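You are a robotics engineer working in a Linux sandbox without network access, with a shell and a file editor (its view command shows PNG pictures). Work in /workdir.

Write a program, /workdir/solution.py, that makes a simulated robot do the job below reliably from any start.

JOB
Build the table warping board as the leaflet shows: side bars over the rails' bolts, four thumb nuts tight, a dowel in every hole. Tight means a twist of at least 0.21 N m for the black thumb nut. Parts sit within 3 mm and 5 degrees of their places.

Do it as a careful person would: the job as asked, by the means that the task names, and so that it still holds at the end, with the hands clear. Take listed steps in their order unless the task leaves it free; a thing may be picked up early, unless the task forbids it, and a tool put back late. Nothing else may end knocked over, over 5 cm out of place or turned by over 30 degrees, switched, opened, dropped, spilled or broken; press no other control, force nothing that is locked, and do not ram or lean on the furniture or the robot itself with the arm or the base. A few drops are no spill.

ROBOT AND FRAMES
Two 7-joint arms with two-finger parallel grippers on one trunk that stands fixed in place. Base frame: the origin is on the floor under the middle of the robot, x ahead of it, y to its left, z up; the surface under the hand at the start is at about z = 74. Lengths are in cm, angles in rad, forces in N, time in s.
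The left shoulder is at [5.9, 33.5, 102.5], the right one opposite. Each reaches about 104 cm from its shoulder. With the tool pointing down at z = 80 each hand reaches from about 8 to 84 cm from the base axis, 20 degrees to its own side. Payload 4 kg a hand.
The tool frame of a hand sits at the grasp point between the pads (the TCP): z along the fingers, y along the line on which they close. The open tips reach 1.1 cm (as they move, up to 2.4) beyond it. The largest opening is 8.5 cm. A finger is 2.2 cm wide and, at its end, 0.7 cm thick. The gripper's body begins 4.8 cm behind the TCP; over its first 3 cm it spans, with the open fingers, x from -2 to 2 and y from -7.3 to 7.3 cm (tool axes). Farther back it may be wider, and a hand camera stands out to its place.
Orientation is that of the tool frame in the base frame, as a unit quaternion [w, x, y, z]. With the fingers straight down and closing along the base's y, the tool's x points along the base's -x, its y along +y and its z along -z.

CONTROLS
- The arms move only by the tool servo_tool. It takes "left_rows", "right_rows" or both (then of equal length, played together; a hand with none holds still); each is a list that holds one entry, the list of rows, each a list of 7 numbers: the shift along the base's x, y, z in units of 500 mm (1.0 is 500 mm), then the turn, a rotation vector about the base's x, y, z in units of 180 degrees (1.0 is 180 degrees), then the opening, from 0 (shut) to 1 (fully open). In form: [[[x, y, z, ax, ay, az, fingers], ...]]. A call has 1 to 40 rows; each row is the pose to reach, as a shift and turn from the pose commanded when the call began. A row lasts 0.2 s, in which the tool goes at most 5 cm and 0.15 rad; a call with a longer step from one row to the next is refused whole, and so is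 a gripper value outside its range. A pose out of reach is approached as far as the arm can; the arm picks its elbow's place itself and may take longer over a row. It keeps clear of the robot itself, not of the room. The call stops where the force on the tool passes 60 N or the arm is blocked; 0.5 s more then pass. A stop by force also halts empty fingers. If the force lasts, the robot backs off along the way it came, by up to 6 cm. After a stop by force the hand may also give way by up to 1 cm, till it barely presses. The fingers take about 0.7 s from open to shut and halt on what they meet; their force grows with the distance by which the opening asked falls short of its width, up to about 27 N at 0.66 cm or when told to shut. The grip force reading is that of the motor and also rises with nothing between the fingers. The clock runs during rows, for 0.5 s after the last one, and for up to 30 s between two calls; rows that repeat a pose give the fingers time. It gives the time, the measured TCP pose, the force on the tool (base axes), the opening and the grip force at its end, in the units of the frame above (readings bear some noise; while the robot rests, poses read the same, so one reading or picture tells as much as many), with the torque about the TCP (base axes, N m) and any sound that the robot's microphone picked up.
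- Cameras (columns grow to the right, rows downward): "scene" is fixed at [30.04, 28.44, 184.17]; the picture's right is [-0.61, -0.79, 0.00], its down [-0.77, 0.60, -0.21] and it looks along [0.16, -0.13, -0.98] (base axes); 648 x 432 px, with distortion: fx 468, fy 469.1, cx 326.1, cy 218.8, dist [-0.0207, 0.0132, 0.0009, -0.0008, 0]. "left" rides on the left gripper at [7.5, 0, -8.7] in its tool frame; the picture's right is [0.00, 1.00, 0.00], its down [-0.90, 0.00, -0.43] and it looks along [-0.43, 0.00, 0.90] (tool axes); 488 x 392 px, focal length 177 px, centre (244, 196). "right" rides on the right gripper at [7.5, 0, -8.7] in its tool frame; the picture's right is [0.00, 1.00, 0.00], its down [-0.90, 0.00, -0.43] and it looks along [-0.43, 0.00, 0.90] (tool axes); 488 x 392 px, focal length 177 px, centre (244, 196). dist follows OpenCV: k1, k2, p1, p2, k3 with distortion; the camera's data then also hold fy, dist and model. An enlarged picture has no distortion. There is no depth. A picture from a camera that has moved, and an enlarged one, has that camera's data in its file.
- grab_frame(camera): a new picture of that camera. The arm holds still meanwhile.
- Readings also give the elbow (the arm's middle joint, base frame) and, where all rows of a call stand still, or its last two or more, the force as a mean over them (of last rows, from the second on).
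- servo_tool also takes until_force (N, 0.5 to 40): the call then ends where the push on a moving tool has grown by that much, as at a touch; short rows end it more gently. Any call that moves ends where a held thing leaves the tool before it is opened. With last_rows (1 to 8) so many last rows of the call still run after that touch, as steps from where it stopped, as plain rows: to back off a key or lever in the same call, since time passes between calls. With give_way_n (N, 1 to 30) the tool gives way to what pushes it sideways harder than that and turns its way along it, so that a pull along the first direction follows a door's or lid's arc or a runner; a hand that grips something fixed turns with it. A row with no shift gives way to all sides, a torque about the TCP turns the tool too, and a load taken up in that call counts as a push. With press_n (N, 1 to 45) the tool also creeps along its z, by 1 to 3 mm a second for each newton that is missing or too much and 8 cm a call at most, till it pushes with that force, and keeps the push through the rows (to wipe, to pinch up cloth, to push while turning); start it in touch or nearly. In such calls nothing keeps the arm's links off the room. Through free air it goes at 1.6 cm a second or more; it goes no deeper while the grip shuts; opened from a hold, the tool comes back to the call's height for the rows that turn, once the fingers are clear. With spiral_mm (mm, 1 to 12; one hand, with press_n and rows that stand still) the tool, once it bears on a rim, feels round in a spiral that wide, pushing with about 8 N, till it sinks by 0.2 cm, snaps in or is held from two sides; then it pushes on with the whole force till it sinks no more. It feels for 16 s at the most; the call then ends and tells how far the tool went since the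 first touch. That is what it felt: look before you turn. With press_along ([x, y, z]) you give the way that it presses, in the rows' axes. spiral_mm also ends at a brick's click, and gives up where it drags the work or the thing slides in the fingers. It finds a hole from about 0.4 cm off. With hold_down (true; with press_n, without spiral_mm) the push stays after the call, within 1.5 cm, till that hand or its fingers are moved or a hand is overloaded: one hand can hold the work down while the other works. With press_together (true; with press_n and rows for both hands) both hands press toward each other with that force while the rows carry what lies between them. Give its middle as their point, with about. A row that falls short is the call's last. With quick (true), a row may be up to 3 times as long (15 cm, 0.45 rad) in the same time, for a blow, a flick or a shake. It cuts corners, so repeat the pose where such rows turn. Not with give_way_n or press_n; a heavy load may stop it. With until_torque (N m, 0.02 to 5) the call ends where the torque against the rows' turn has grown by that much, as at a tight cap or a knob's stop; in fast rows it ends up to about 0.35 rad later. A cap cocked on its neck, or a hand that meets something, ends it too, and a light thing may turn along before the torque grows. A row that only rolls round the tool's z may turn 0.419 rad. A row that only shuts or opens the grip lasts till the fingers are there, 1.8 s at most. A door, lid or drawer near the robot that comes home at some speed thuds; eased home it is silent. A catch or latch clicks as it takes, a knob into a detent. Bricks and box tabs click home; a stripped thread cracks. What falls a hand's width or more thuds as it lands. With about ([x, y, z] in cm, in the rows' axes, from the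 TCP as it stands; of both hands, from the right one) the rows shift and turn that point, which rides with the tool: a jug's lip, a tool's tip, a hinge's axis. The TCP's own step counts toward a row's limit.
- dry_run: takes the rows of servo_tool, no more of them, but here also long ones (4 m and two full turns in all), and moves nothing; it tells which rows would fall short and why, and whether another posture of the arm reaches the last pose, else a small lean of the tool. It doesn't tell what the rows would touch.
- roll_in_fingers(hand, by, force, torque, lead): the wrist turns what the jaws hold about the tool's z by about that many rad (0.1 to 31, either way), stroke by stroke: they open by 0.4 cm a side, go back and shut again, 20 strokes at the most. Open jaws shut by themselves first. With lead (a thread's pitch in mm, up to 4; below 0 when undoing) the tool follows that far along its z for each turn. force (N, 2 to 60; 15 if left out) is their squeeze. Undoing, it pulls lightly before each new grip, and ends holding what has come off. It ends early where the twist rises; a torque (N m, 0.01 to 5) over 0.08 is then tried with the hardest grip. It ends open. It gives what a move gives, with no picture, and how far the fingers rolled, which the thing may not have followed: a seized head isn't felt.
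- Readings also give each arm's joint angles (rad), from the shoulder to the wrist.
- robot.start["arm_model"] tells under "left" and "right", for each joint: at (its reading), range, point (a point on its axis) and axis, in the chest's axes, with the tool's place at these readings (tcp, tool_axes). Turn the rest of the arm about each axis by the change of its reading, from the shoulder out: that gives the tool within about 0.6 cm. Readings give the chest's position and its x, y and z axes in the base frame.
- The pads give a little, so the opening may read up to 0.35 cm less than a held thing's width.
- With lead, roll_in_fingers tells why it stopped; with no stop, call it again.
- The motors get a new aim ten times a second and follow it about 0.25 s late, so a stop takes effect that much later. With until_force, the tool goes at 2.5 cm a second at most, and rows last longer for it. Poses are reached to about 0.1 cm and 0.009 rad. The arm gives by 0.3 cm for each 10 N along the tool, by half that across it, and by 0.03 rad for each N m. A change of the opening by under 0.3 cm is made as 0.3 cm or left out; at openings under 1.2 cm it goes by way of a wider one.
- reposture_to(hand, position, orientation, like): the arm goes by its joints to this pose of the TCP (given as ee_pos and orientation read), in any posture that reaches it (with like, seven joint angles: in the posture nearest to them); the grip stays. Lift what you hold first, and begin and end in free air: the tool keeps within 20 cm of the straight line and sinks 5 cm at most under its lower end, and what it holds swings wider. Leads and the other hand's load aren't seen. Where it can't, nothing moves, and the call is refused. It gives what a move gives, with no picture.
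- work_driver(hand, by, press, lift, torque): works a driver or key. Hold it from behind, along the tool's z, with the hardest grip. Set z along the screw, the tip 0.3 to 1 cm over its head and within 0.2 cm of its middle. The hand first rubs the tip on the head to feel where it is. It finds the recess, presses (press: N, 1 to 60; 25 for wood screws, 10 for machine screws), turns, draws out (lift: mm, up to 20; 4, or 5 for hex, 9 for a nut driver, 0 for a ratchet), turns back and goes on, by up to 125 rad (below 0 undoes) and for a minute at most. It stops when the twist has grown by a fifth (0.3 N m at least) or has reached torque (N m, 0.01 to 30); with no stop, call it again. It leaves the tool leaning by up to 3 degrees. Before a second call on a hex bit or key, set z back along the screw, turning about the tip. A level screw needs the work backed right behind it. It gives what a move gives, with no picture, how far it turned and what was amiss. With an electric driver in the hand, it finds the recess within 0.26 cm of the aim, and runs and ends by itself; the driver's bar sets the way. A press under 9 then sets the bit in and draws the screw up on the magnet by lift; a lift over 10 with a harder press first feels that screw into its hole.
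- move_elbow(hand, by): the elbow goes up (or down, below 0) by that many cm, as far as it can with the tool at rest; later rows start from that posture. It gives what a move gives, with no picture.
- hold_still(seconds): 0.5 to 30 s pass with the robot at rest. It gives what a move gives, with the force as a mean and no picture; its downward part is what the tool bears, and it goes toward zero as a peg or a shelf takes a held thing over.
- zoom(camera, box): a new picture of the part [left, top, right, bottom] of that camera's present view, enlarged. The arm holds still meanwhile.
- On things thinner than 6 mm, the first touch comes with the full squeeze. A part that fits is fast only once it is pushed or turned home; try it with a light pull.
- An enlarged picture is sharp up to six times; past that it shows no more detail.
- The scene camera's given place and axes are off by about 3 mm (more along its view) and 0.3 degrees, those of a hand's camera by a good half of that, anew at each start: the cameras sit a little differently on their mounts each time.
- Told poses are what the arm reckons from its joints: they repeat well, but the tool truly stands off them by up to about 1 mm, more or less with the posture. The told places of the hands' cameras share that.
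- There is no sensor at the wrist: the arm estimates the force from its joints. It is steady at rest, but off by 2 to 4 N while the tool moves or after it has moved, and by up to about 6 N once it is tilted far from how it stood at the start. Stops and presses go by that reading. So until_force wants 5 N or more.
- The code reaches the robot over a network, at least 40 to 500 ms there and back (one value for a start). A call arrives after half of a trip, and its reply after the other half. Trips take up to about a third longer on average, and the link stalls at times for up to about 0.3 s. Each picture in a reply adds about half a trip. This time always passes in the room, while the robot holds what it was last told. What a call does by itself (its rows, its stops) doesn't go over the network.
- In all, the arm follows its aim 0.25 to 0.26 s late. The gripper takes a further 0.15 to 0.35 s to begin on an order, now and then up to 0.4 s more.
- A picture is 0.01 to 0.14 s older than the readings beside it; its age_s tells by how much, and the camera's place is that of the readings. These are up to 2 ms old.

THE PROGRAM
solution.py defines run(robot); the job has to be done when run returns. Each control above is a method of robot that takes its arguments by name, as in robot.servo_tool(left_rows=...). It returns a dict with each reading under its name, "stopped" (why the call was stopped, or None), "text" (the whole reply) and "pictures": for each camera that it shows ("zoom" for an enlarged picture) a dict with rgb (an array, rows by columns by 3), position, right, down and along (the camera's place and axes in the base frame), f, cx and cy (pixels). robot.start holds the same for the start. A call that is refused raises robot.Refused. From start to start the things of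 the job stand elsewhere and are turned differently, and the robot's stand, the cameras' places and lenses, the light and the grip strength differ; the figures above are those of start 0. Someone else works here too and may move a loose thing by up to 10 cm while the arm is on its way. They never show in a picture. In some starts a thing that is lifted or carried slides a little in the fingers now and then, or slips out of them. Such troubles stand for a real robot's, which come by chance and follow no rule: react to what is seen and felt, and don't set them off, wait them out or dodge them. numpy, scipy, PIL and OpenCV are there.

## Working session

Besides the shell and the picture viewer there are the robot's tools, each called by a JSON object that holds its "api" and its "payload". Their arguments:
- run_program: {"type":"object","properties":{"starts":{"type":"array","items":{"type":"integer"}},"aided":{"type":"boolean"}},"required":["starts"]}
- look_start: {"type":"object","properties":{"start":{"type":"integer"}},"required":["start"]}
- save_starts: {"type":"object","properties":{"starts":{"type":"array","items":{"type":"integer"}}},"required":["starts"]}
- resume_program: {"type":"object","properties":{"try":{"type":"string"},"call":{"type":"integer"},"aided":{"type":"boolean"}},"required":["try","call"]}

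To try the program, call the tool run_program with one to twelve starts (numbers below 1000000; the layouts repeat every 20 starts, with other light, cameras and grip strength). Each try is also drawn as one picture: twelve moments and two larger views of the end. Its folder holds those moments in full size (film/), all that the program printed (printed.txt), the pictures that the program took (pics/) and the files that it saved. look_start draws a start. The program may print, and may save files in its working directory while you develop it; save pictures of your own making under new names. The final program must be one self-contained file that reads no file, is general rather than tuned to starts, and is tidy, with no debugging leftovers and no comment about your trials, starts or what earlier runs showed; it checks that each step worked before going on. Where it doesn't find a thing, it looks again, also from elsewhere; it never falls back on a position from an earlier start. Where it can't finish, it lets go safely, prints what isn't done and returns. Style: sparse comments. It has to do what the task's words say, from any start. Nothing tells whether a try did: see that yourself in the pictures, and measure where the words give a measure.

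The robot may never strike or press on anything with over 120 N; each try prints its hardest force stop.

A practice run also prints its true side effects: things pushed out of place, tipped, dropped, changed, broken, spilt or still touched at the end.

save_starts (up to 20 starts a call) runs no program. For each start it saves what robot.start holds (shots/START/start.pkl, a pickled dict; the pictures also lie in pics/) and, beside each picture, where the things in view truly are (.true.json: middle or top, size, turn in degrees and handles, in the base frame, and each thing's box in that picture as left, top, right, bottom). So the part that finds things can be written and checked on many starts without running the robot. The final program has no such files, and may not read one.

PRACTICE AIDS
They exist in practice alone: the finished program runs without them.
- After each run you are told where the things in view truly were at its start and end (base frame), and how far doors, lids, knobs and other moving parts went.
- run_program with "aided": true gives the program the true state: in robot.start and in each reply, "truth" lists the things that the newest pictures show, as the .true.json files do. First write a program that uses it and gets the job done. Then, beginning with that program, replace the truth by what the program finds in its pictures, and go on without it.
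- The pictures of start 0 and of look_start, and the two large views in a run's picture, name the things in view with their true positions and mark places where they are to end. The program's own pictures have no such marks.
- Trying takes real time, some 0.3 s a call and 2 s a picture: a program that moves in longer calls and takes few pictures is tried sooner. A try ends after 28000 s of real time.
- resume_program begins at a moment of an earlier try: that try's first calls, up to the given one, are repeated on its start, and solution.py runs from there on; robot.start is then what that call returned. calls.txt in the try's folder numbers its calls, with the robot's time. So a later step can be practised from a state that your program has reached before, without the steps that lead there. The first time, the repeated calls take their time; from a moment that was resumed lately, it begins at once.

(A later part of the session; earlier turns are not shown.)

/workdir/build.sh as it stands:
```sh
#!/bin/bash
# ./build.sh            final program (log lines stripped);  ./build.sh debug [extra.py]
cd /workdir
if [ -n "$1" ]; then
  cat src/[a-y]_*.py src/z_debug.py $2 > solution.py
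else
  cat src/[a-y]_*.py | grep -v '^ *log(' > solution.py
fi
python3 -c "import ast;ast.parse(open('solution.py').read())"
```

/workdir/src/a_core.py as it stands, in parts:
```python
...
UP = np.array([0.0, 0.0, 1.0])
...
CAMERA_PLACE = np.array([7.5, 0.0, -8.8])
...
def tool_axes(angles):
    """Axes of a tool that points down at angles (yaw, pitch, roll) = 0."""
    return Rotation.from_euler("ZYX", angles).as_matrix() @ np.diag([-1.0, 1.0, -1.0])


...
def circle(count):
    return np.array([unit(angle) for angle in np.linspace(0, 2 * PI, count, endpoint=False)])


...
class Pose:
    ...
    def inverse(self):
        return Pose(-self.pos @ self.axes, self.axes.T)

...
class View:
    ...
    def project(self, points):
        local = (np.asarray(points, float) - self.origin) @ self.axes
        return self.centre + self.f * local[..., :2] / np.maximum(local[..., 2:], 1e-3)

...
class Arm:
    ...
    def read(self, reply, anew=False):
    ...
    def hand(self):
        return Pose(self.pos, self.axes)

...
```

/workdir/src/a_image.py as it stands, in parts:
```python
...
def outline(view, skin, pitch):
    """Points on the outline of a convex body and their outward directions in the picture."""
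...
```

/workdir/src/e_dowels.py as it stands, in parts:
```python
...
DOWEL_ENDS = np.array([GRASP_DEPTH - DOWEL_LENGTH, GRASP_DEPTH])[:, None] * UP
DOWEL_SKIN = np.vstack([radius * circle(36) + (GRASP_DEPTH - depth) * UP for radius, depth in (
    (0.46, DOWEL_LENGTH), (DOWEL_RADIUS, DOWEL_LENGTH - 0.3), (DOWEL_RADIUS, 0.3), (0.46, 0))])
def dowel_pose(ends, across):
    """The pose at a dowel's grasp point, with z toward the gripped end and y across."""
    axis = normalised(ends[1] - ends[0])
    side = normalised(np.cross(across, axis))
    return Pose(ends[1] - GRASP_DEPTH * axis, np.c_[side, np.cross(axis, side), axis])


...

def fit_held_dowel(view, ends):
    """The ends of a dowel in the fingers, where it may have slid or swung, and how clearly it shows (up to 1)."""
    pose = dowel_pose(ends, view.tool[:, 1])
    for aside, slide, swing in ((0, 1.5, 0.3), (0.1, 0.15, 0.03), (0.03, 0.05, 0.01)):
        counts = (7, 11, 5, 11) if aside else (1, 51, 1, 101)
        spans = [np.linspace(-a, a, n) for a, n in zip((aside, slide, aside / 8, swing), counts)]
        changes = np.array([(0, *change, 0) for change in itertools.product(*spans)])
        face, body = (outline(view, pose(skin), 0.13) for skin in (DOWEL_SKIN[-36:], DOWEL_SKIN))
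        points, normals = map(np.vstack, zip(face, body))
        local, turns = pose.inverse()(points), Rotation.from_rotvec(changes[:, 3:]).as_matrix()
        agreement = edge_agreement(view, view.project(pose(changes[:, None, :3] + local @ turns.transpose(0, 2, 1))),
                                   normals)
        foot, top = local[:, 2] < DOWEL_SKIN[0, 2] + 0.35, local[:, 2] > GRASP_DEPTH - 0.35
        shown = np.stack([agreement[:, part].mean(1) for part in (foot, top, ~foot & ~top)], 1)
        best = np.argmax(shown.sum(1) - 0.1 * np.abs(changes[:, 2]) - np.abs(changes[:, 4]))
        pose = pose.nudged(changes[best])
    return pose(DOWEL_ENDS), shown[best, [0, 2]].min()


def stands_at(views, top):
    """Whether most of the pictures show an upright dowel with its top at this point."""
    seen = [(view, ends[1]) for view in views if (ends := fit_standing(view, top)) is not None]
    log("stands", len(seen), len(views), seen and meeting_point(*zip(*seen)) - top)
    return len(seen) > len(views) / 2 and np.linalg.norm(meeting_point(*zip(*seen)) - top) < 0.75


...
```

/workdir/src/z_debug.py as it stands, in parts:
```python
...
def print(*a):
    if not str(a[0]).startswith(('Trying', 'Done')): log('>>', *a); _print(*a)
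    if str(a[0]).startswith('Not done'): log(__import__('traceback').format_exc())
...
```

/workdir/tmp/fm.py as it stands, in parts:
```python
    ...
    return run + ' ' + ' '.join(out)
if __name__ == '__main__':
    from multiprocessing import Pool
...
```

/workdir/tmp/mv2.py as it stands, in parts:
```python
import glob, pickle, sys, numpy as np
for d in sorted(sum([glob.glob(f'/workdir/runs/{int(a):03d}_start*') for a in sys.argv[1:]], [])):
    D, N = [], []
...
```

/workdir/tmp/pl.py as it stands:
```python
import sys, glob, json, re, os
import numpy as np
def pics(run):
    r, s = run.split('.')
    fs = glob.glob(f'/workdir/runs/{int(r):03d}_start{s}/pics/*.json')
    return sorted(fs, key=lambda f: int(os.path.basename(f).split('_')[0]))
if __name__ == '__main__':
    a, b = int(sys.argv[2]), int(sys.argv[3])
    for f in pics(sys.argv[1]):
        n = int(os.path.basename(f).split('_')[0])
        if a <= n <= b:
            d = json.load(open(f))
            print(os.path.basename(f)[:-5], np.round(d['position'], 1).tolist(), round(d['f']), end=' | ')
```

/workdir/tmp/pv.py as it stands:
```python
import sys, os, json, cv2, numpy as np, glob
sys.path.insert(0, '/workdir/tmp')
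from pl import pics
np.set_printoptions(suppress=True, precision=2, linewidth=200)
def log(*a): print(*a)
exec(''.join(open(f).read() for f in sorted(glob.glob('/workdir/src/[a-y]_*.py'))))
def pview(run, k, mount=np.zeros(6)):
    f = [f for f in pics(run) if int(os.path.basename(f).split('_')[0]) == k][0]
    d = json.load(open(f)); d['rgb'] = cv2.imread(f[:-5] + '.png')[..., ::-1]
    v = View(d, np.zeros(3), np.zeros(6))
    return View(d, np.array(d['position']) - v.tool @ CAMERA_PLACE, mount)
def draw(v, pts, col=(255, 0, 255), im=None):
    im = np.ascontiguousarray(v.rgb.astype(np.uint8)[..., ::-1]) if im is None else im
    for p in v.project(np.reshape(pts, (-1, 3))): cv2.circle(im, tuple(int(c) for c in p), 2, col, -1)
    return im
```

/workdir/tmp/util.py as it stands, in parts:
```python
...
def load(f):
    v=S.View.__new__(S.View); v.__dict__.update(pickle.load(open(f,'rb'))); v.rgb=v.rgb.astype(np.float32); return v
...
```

```bash
cd /workdir && cat > tmp/h4.py <<'E'
import sys
exec(open('/workdir/tmp/pv.py').read())
ims=[]
for a in sys.argv[1:]:
    run,k=a.split(':'); v=pview(run,int(k)); hand=Pose(v.origin - v.tool @ CAMERA_PLACE, v.tool)
    held = DOWEL_ENDS @ tool_axes((0,0,0)) + 0.9*UP
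    ends, shown = fit_held_dowel(v, hand(held))
    print(a, hand.pos, held.ravel(), hand.inverse()(ends).ravel(), round(shown,2))
    im = cv2.resize(np.clip(v.rgb*1.5,0,255).astype(np.uint8)[..., ::-1], None, fx=2, fy=2); im0=im.copy()
    for e,c in ((hand(held),(255,0,255)),(ends,(0,255,0))):
        p=dowel_pose(e, v.tool[:,1])
        for sk in (DOWEL_SKIN[-36:], DOWEL_SKIN):
            for q in v.project(outline(v,p(sk),0.13)[0]): cv2.circle(im,tuple(int(2*x) for x in q),1,c,-1)
    ims += [im0[20:740,360:620], im[20:740,360:620]]
cv2.imwrite('/workdir/tmp/m.png', np.hstack(ims))
E
python3 tmp/h4.py 62.1026:679 62.1021:768 62.1021:747
```

```text
62.1026:679 [46.87 -0.11 86.49] [ 0.   0.  10.4  0.   0.  -0.6] [ 0.36 -0.05 11.36 -0.06  0.04  0.37] 0.88
62.1021:768 [33.04 18.98 86.5 ] [ 0.   0.  10.4  0.   0.  -0.6] [ 0.27  0.01 10.32 -0.04  0.01 -0.68] 0.55
62.1021:747 [35.67 18.57 86.57] [ 0.   0.  10.4  0.   0.  -0.6] [-0.06  0.01 10.04  0.01 -0.01 -0.96] 0.91
```

View /workdir/tmp/m.png

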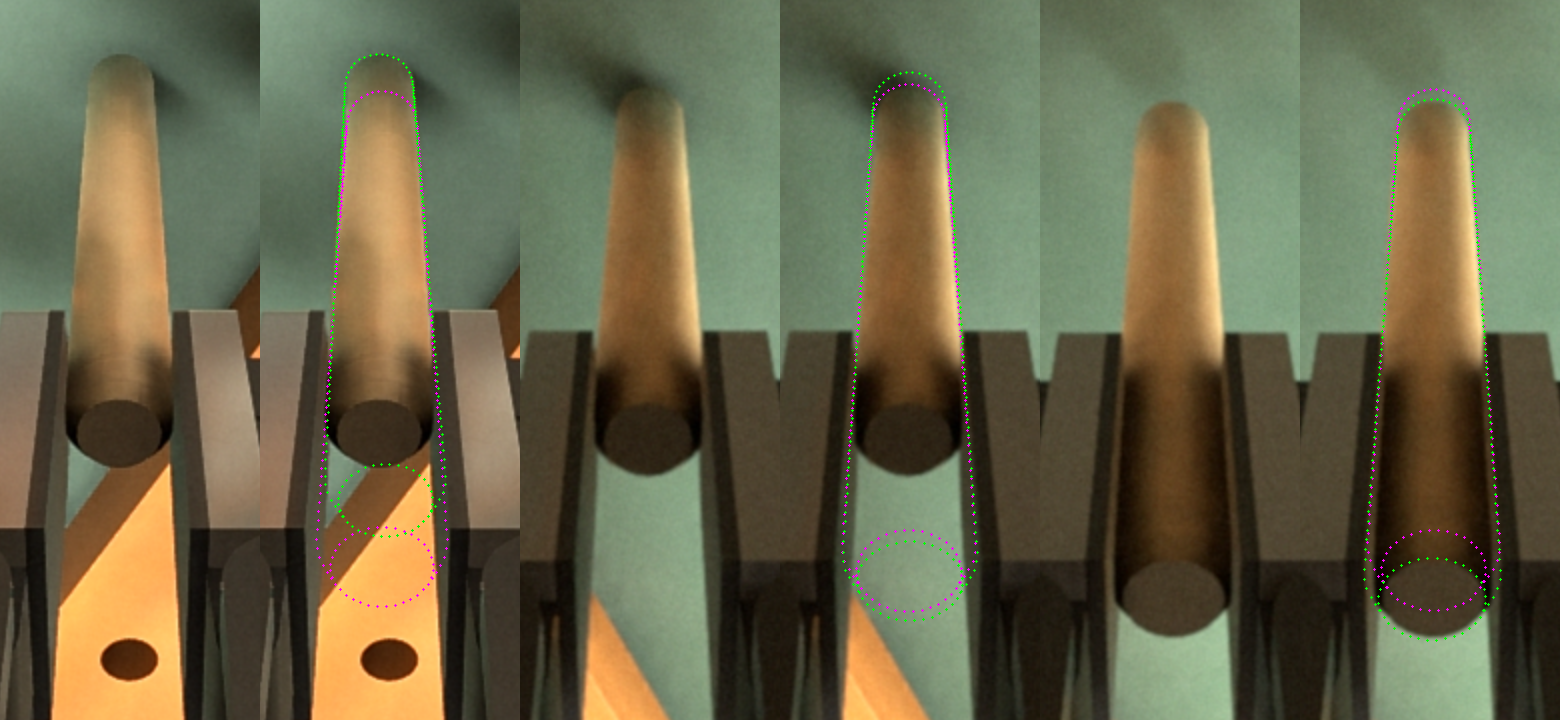

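```bash
cd /workdir && cp src/e_dowels.py tmp/e_old.py && python3 - <<'E'
p='/workdir/src/e_dowels.py'; s=open(p).read()
s=s.replace("((0, 1.5, 0.3), (0.1, 0.15, 0.03)","((0, 3.0, 0.3), (0.1, 0.15, 0.03)").replace("else (1, 51, 1, 101)","else (1, 101, 1, 101)")
open(p,'w').write(s)
E
cat > tmp/h5.py <<'E'
import sys
exec(open('/workdir/tmp/pv.py').read())
new = fit_held_dowel
s=open('/workdir/tmp/e_old.py').read(); exec(s[s.index('def fit_held_dowel'):s.index('def stands_at')]); old = fit_held_dowel
def go(run):
    out=[]
    for f in pics(run):
        d=json.load(open(f)); k=int(os.path.basename(f).split('_')[0])
        if 'zoom' in f and 94.6<d['position'][2]<96.0 and 570<d['f']<630 and k>380:
            v=pview(run,k); hand=Pose(v.origin - v.tool @ CAMERA_PLACE, v.tool)
            if v.tool[2,2]>-0.995: continue
            held = DOWEL_ENDS @ tool_axes((0,0,0)) + 0.9*UP
            r=[]
            for fn in (old,new):
                e,sh=fn(v,hand(held)); e=hand.inverse()(e); r+= [e[1,2]-held[1,2], e[0,0], e[0,1], sh]
            out.append((run,k,*r))
    return out
if __name__=='__main__':
    from multiprocessing import Pool
    runs=[f"{int(os.path.basename(d)[:3])}.{d.split('start')[1]}" for a in sys.argv[1:] for d in sorted(glob.glob(f'/workdir/runs/{int(a):03d}_start*'))]
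    R=sum(Pool(4).map(go,runs),[]); A=np.array([r[2:] for r in R]); print(len(R), np.percentile(A,[1,10,50,90,99],axis=0))
    for r in R:
        if abs(r[2]-r[6])>0.15 or abs(r[6])>0.7 or r[9]<0.7 or abs(r[7])>0.6: print(r[:2], np.array(r[2:]))
E
time python3 tmp/h5.py 59 60 62
```

```text
333 [[-0.73 -1.02 -0.21  0.24 -0.73 -1.02 -0.21  0.24]
 [-0.37 -0.17 -0.09  0.84 -0.37 -0.17 -0.09  0.84]
 [-0.08  0.04  0.01  0.91 -0.08  0.02  0.01  0.91]
 [ 0.26  0.19  0.14  0.94  0.31  0.19  0.14  0.94]
 [ 1.15  0.41  0.21  0.96  1.25  0.29  0.21  0.96]]
('59.1000', 699) [ 0.46 -1.12 -0.18  0.58  0.46 -1.12 -0.18  0.58]
('59.1000', 719) [ 0.31 -1.41  0.    0.5   0.31 -1.41  0.    0.5 ]
('59.1002', 443) [-0.05 -0.17 -0.15  0.59 -0.05 -0.17 -0.15  0.59]
('59.1002', 463) [ 0.01 -0.6  -0.21  0.44  0.01 -0.6  -0.21  0.44]
('59.1004', 731) [ 1.27 -0.92  0.26  0.04  1.27 -0.92  0.26  0.04]
('60.1010', 461) [-1.26  0.44  0.14  0.92 -1.26  0.44  0.14  0.92]
('60.1010', 663) [-0.51 -0.91  0.1   0.21 -0.51 -0.91  0.1   0.21]
('60.1013', 510) [ 1.22 -0.14 -0.15  0.92  1.22 -0.14 -0.15  0.92]
('60.1013', 596) [ 0.26  0.46 -0.04  0.52  2.07 -0.15 -0.04  0.53]
('60.1013', 687) [ 1.18 -0.15 -0.15  0.91  1.18 -0.15 -0.15  0.91]
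('60.1014', 469) [ 0.93 -0.75 -0.02  0.59  0.93 -0.75 -0.02  0.59]
('60.1014', 491) [ 0.91 -0.97 -0.07  0.64  0.91 -0.97 -0.07  0.64]
('60.1014', 512) [-0.05 -0.82 -0.09  0.46 -0.05 -0.82 -0.09  0.46]
('60.1014', 558) [-0.12 -0.84 -0.23  0.23 -0.12 -0.84 -0.23  0.23]
('60.1014', 578) [-0.08 -0.49 -0.21  0.31 -0.08 -0.49 -0.21  0.31]
('60.1014', 600) [ 1.12 -0.06 -0.21  0.87  1.12 -0.06 -0.21  0.87]
('60.1014', 621) [ 0.11  0.69 -0.15  0.62  0.11  0.69 -0.15  0.62]
('60.1017', 488) [-1.27  0.23  0.21  0.81 -1.27  0.23  0.21  0.81]
('60.1017', 511) [ 0.56 -0.06  0.18  0.37  0.56 -0.06  0.18  0.37]
('60.1017', 532) [-0.83  0.15  0.23  0.85 -0.83  0.15  0.23  0.85]
('62.1020', 562) [ 0.97 -0.34 -0.14  0.84  0.97 -0.34 -0.14  0.84]
('62.1020', 714) [ 0.93 -0.38 -0.2   0.87  0.93 -0.38 -0.2   0.87]
('62.1020', 737) [ 0.91 -0.32 -0.21  0.88  0.91 -0.32 -0.21  0.88]
('62.1021', 593) [-0.9  -1.08  0.07  0.26 -0.9  -1.08  0.07  0.26]
('62.1021', 768) [-0.08  0.27  0.01  0.55  1.78 -0.38  0.06  0.5 ]
('62.1022', 487) [-0.08 -1.05  0.23  0.12 -0.08 -1.05  0.23  0.12]
('62.1022', 530) [-0.52  0.72  0.14  0.93 -0.52  0.72  0.14  0.93]
('62.1022', 577) [ 1.17 -0.06  0.19  0.92  1.17 -0.06  0.19  0.92]
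('62.1022', 597) [ 1.1  -0.08  0.13  0.9   1.1  -0.08  0.13  0.9 ]
('62.1022', 619) [ 0.99 -0.17  0.13  0.91  0.99 -0.17  0.13  0.91]
('62.1026', 679) [ 0.97  0.36 -0.05  0.88  1.96  0.02 -0.03  0.89]
('62.1027', 706) [ 0.96 -0.29  0.18  0.91  0.96 -0.29  0.18  0.91]
real	3m5.130s
user	5m15.469s
sys	0m42.198s
```

```bash
cd /workdir && cat tmp/hd.py; grep -n "def edge_agreement" -B1 -A16 src/*.py; python3 - <<'E'
import glob,re,numpy as np
np.set_printoptions(suppress=True,precision=2,linewidth=200)
R=[]
for f in sorted(glob.glob('/workdir/runs/0[456]*/log.txt')):
    if int(f.split('/')[3][:3])<42: continue
    for l in open(f):
        if l.startswith('in hand') and l.count('[')==2:
            n=[float(x) for x in re.findall(r'-?\d+\.?\d*(?:e-?\d+)?',l)]
            if len(n)==7 and l.strip()[-1]!=']': R.append((f.split('/')[3],n))
A=np.array([r[1] for r in R]); print(len(A)); print(np.percentile(A,[1,5,50,95,99],axis=0))
for r in R:
    if abs(r[1][5])>0.5 or r[1][6]<0.7 or abs(r[1][0])>.4: print(r)
E
```

```text
import sys, glob, re, pickle
from pv import *
def mk(run, k):
    r, s = run.split('.')
    v = View.__new__(View); v.__dict__.update(pickle.load(open(glob.glob(f'/workdir/runs/{int(r):03d}_start{s}/v{k:03d}*.pkl')[0], 'rb'))); v.rgb = unclipped(v.rgb); return v
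def skin_of(ends):
    axis = normalised(ends[1] - ends[0]); side = normalised(np.cross([0.6, 0.8, 0], axis))
    P = Pose(ends[0], np.c_[side, np.cross(axis, side), axis])
    return P(np.vstack([r * circle(36) + h * UP for r, h in ((0.46, 0), (0.6, 0.3), (0.6, 10.7), (0.46, 11))]))
if __name__ == '__main__':
    ims = []
    for k in (134, 170, 176):
        v = mk('41.302', k); hand = Pose(v.tcp, v.tool)
        held = upright(GRASP_DEPTH * UP, DOWEL_LENGTH) @ tool_axes((0, 0, 0)) + 0.9 * UP
        ends, shown = fit_dowel([v], hand(held), (0.12, 0.05, 0.6), (0.005, 0.06), v.tool[:, 1])
        print(held, hand.inverse()(ends), shown, [(t['centre'], t['tilt']) for t in v.truth if 'dowel' in t['name'] and apart(t['centre'], v.tcp) < 2], hand(held).mean(0))
        im = cv2.resize(np.clip(v.rgb * 1.6, 0, 255).astype(np.uint8)[..., ::-1], None, fx=2, fy=2)
        for e, c in ((hand(held), (255, 0, 255)), (ends, (0, 255, 0))):
            for p in v.project(outline(v, skin_of(e), 0.3)[0]): cv2.circle(im, tuple(int(2 * a) for a in p), 1, c, -1)
        ims.append(im[60:720, 320:660])
    cv2.imwrite('m.png', np.hstack(ims))
src/a_image.py-117-
src/a_image.py:118:def edge_agreement(view, pixels, normals):
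src/a_image.py-119-    """Near 1 where the colour changes along the normals, however faintly; near 0 where there is no edge."""
src/a_image.py-120-    colours = tint(blurred(view.rgb, 1.2)).astype(np.float32) * np.float32([1, 0.5, 0.5])
src/a_image.py-121-    down, right = (pick_pixels(slope, pixels) for slope in np.gradient(colours, axis=(0, 1)))
src/a_image.py-122-    across = np.sum((right * normals[..., :1] + down * normals[..., 1:]) ** 2, -1)
src/a_image.py-123-    total = np.sum(right ** 2 + down ** 2, -1)
src/a_image.py-124-    return (2 * across - total) / (total + 0.03 ** 2)
src/a_image.py-125-
src/a_image.py-126-
src/a_image.py-127-def colour_steps(colours, pixels, normals, offsets):
src/a_image.py-128-    """How sharply the colour changes along the normals."""
src/a_image.py-129-    profiles = pick_pixels(colours, pixels[:, None] + offsets[:, None] * normals[:, None])
src/a_image.py-130-    return np.linalg.norm(slopes(profiles, offsets, 1.3), axis=-1) / (offsets[1] - offsets[0])
src/a_image.py-131-
src/a_image.py-132-
src/a_image.py-133-def fit_body(views, edges, start, freedom, reaches, change=(0,) * 6):
src/a_image.py-134-    """Refines a pose by the colour steps along edges(view, pose); freedom is the expected size of its errors.
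362
[[-0.29 -0.07 -0.22 -0.03 -0.13 -0.2   0.78]
 [-0.02 -0.05 -0.07 -0.02 -0.07 -0.07  0.83]
 [ 0.06  0.    0.01 -0.01  0.    0.01  0.92]
 [ 0.11  0.05  0.09  0.    0.06  0.09  0.96]
 [ 0.16  0.07  0.24  0.04  0.11  0.25  0.97]]
('049_start414', [1.42, -0.11, -0.52, -0.22, 0.03, -0.39, 0.41])
('053_start400', [-0.83, -0.05, -0.28, 0.13, -0.0, -0.24, 0.95])
('053_start498', [0.3, 0.01, -0.7, -0.05, 0.1, -0.69, 0.89])
('053_start498', [-0.82, 0.03, -0.01, 0.13, 0.01, -0.01, 0.9])
('053_start498', [-0.35, 0.02, 1.02, 0.05, 0.07, 1.03, 0.91])
('053_start499', [-0.94, 0.03, -0.47, 0.14, -0.06, -0.42, 0.87])
('053_start533', [-0.25, 0.0, 0.93, 0.04, -0.07, 0.93, 0.9])
('061_start1013', [0.68, -0.01, 0.2, -0.11, 0.04, 0.23, 0.85])
```

```bash
cd /workdir && ./build.sh && diff bak/solution_062.py solution.py; cp solution.py bak/solution_065.py; cp -r src bak/src_065
```

```text
1021,1022c1021,1022
<     for aside, slide, swing in ((0, 1.5, 0.3), (0.1, 0.15, 0.03), (0.03, 0.05, 0.01)):
<         counts = (7, 11, 5, 11) if aside else (1, 51, 1, 101)
---
>     for aside, slide, swing in ((0, 3.0, 0.3), (0.1, 0.15, 0.03), (0.03, 0.05, 0.01)):
>         counts = (7, 11, 5, 11) if aside else (1, 101, 1, 101)
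```

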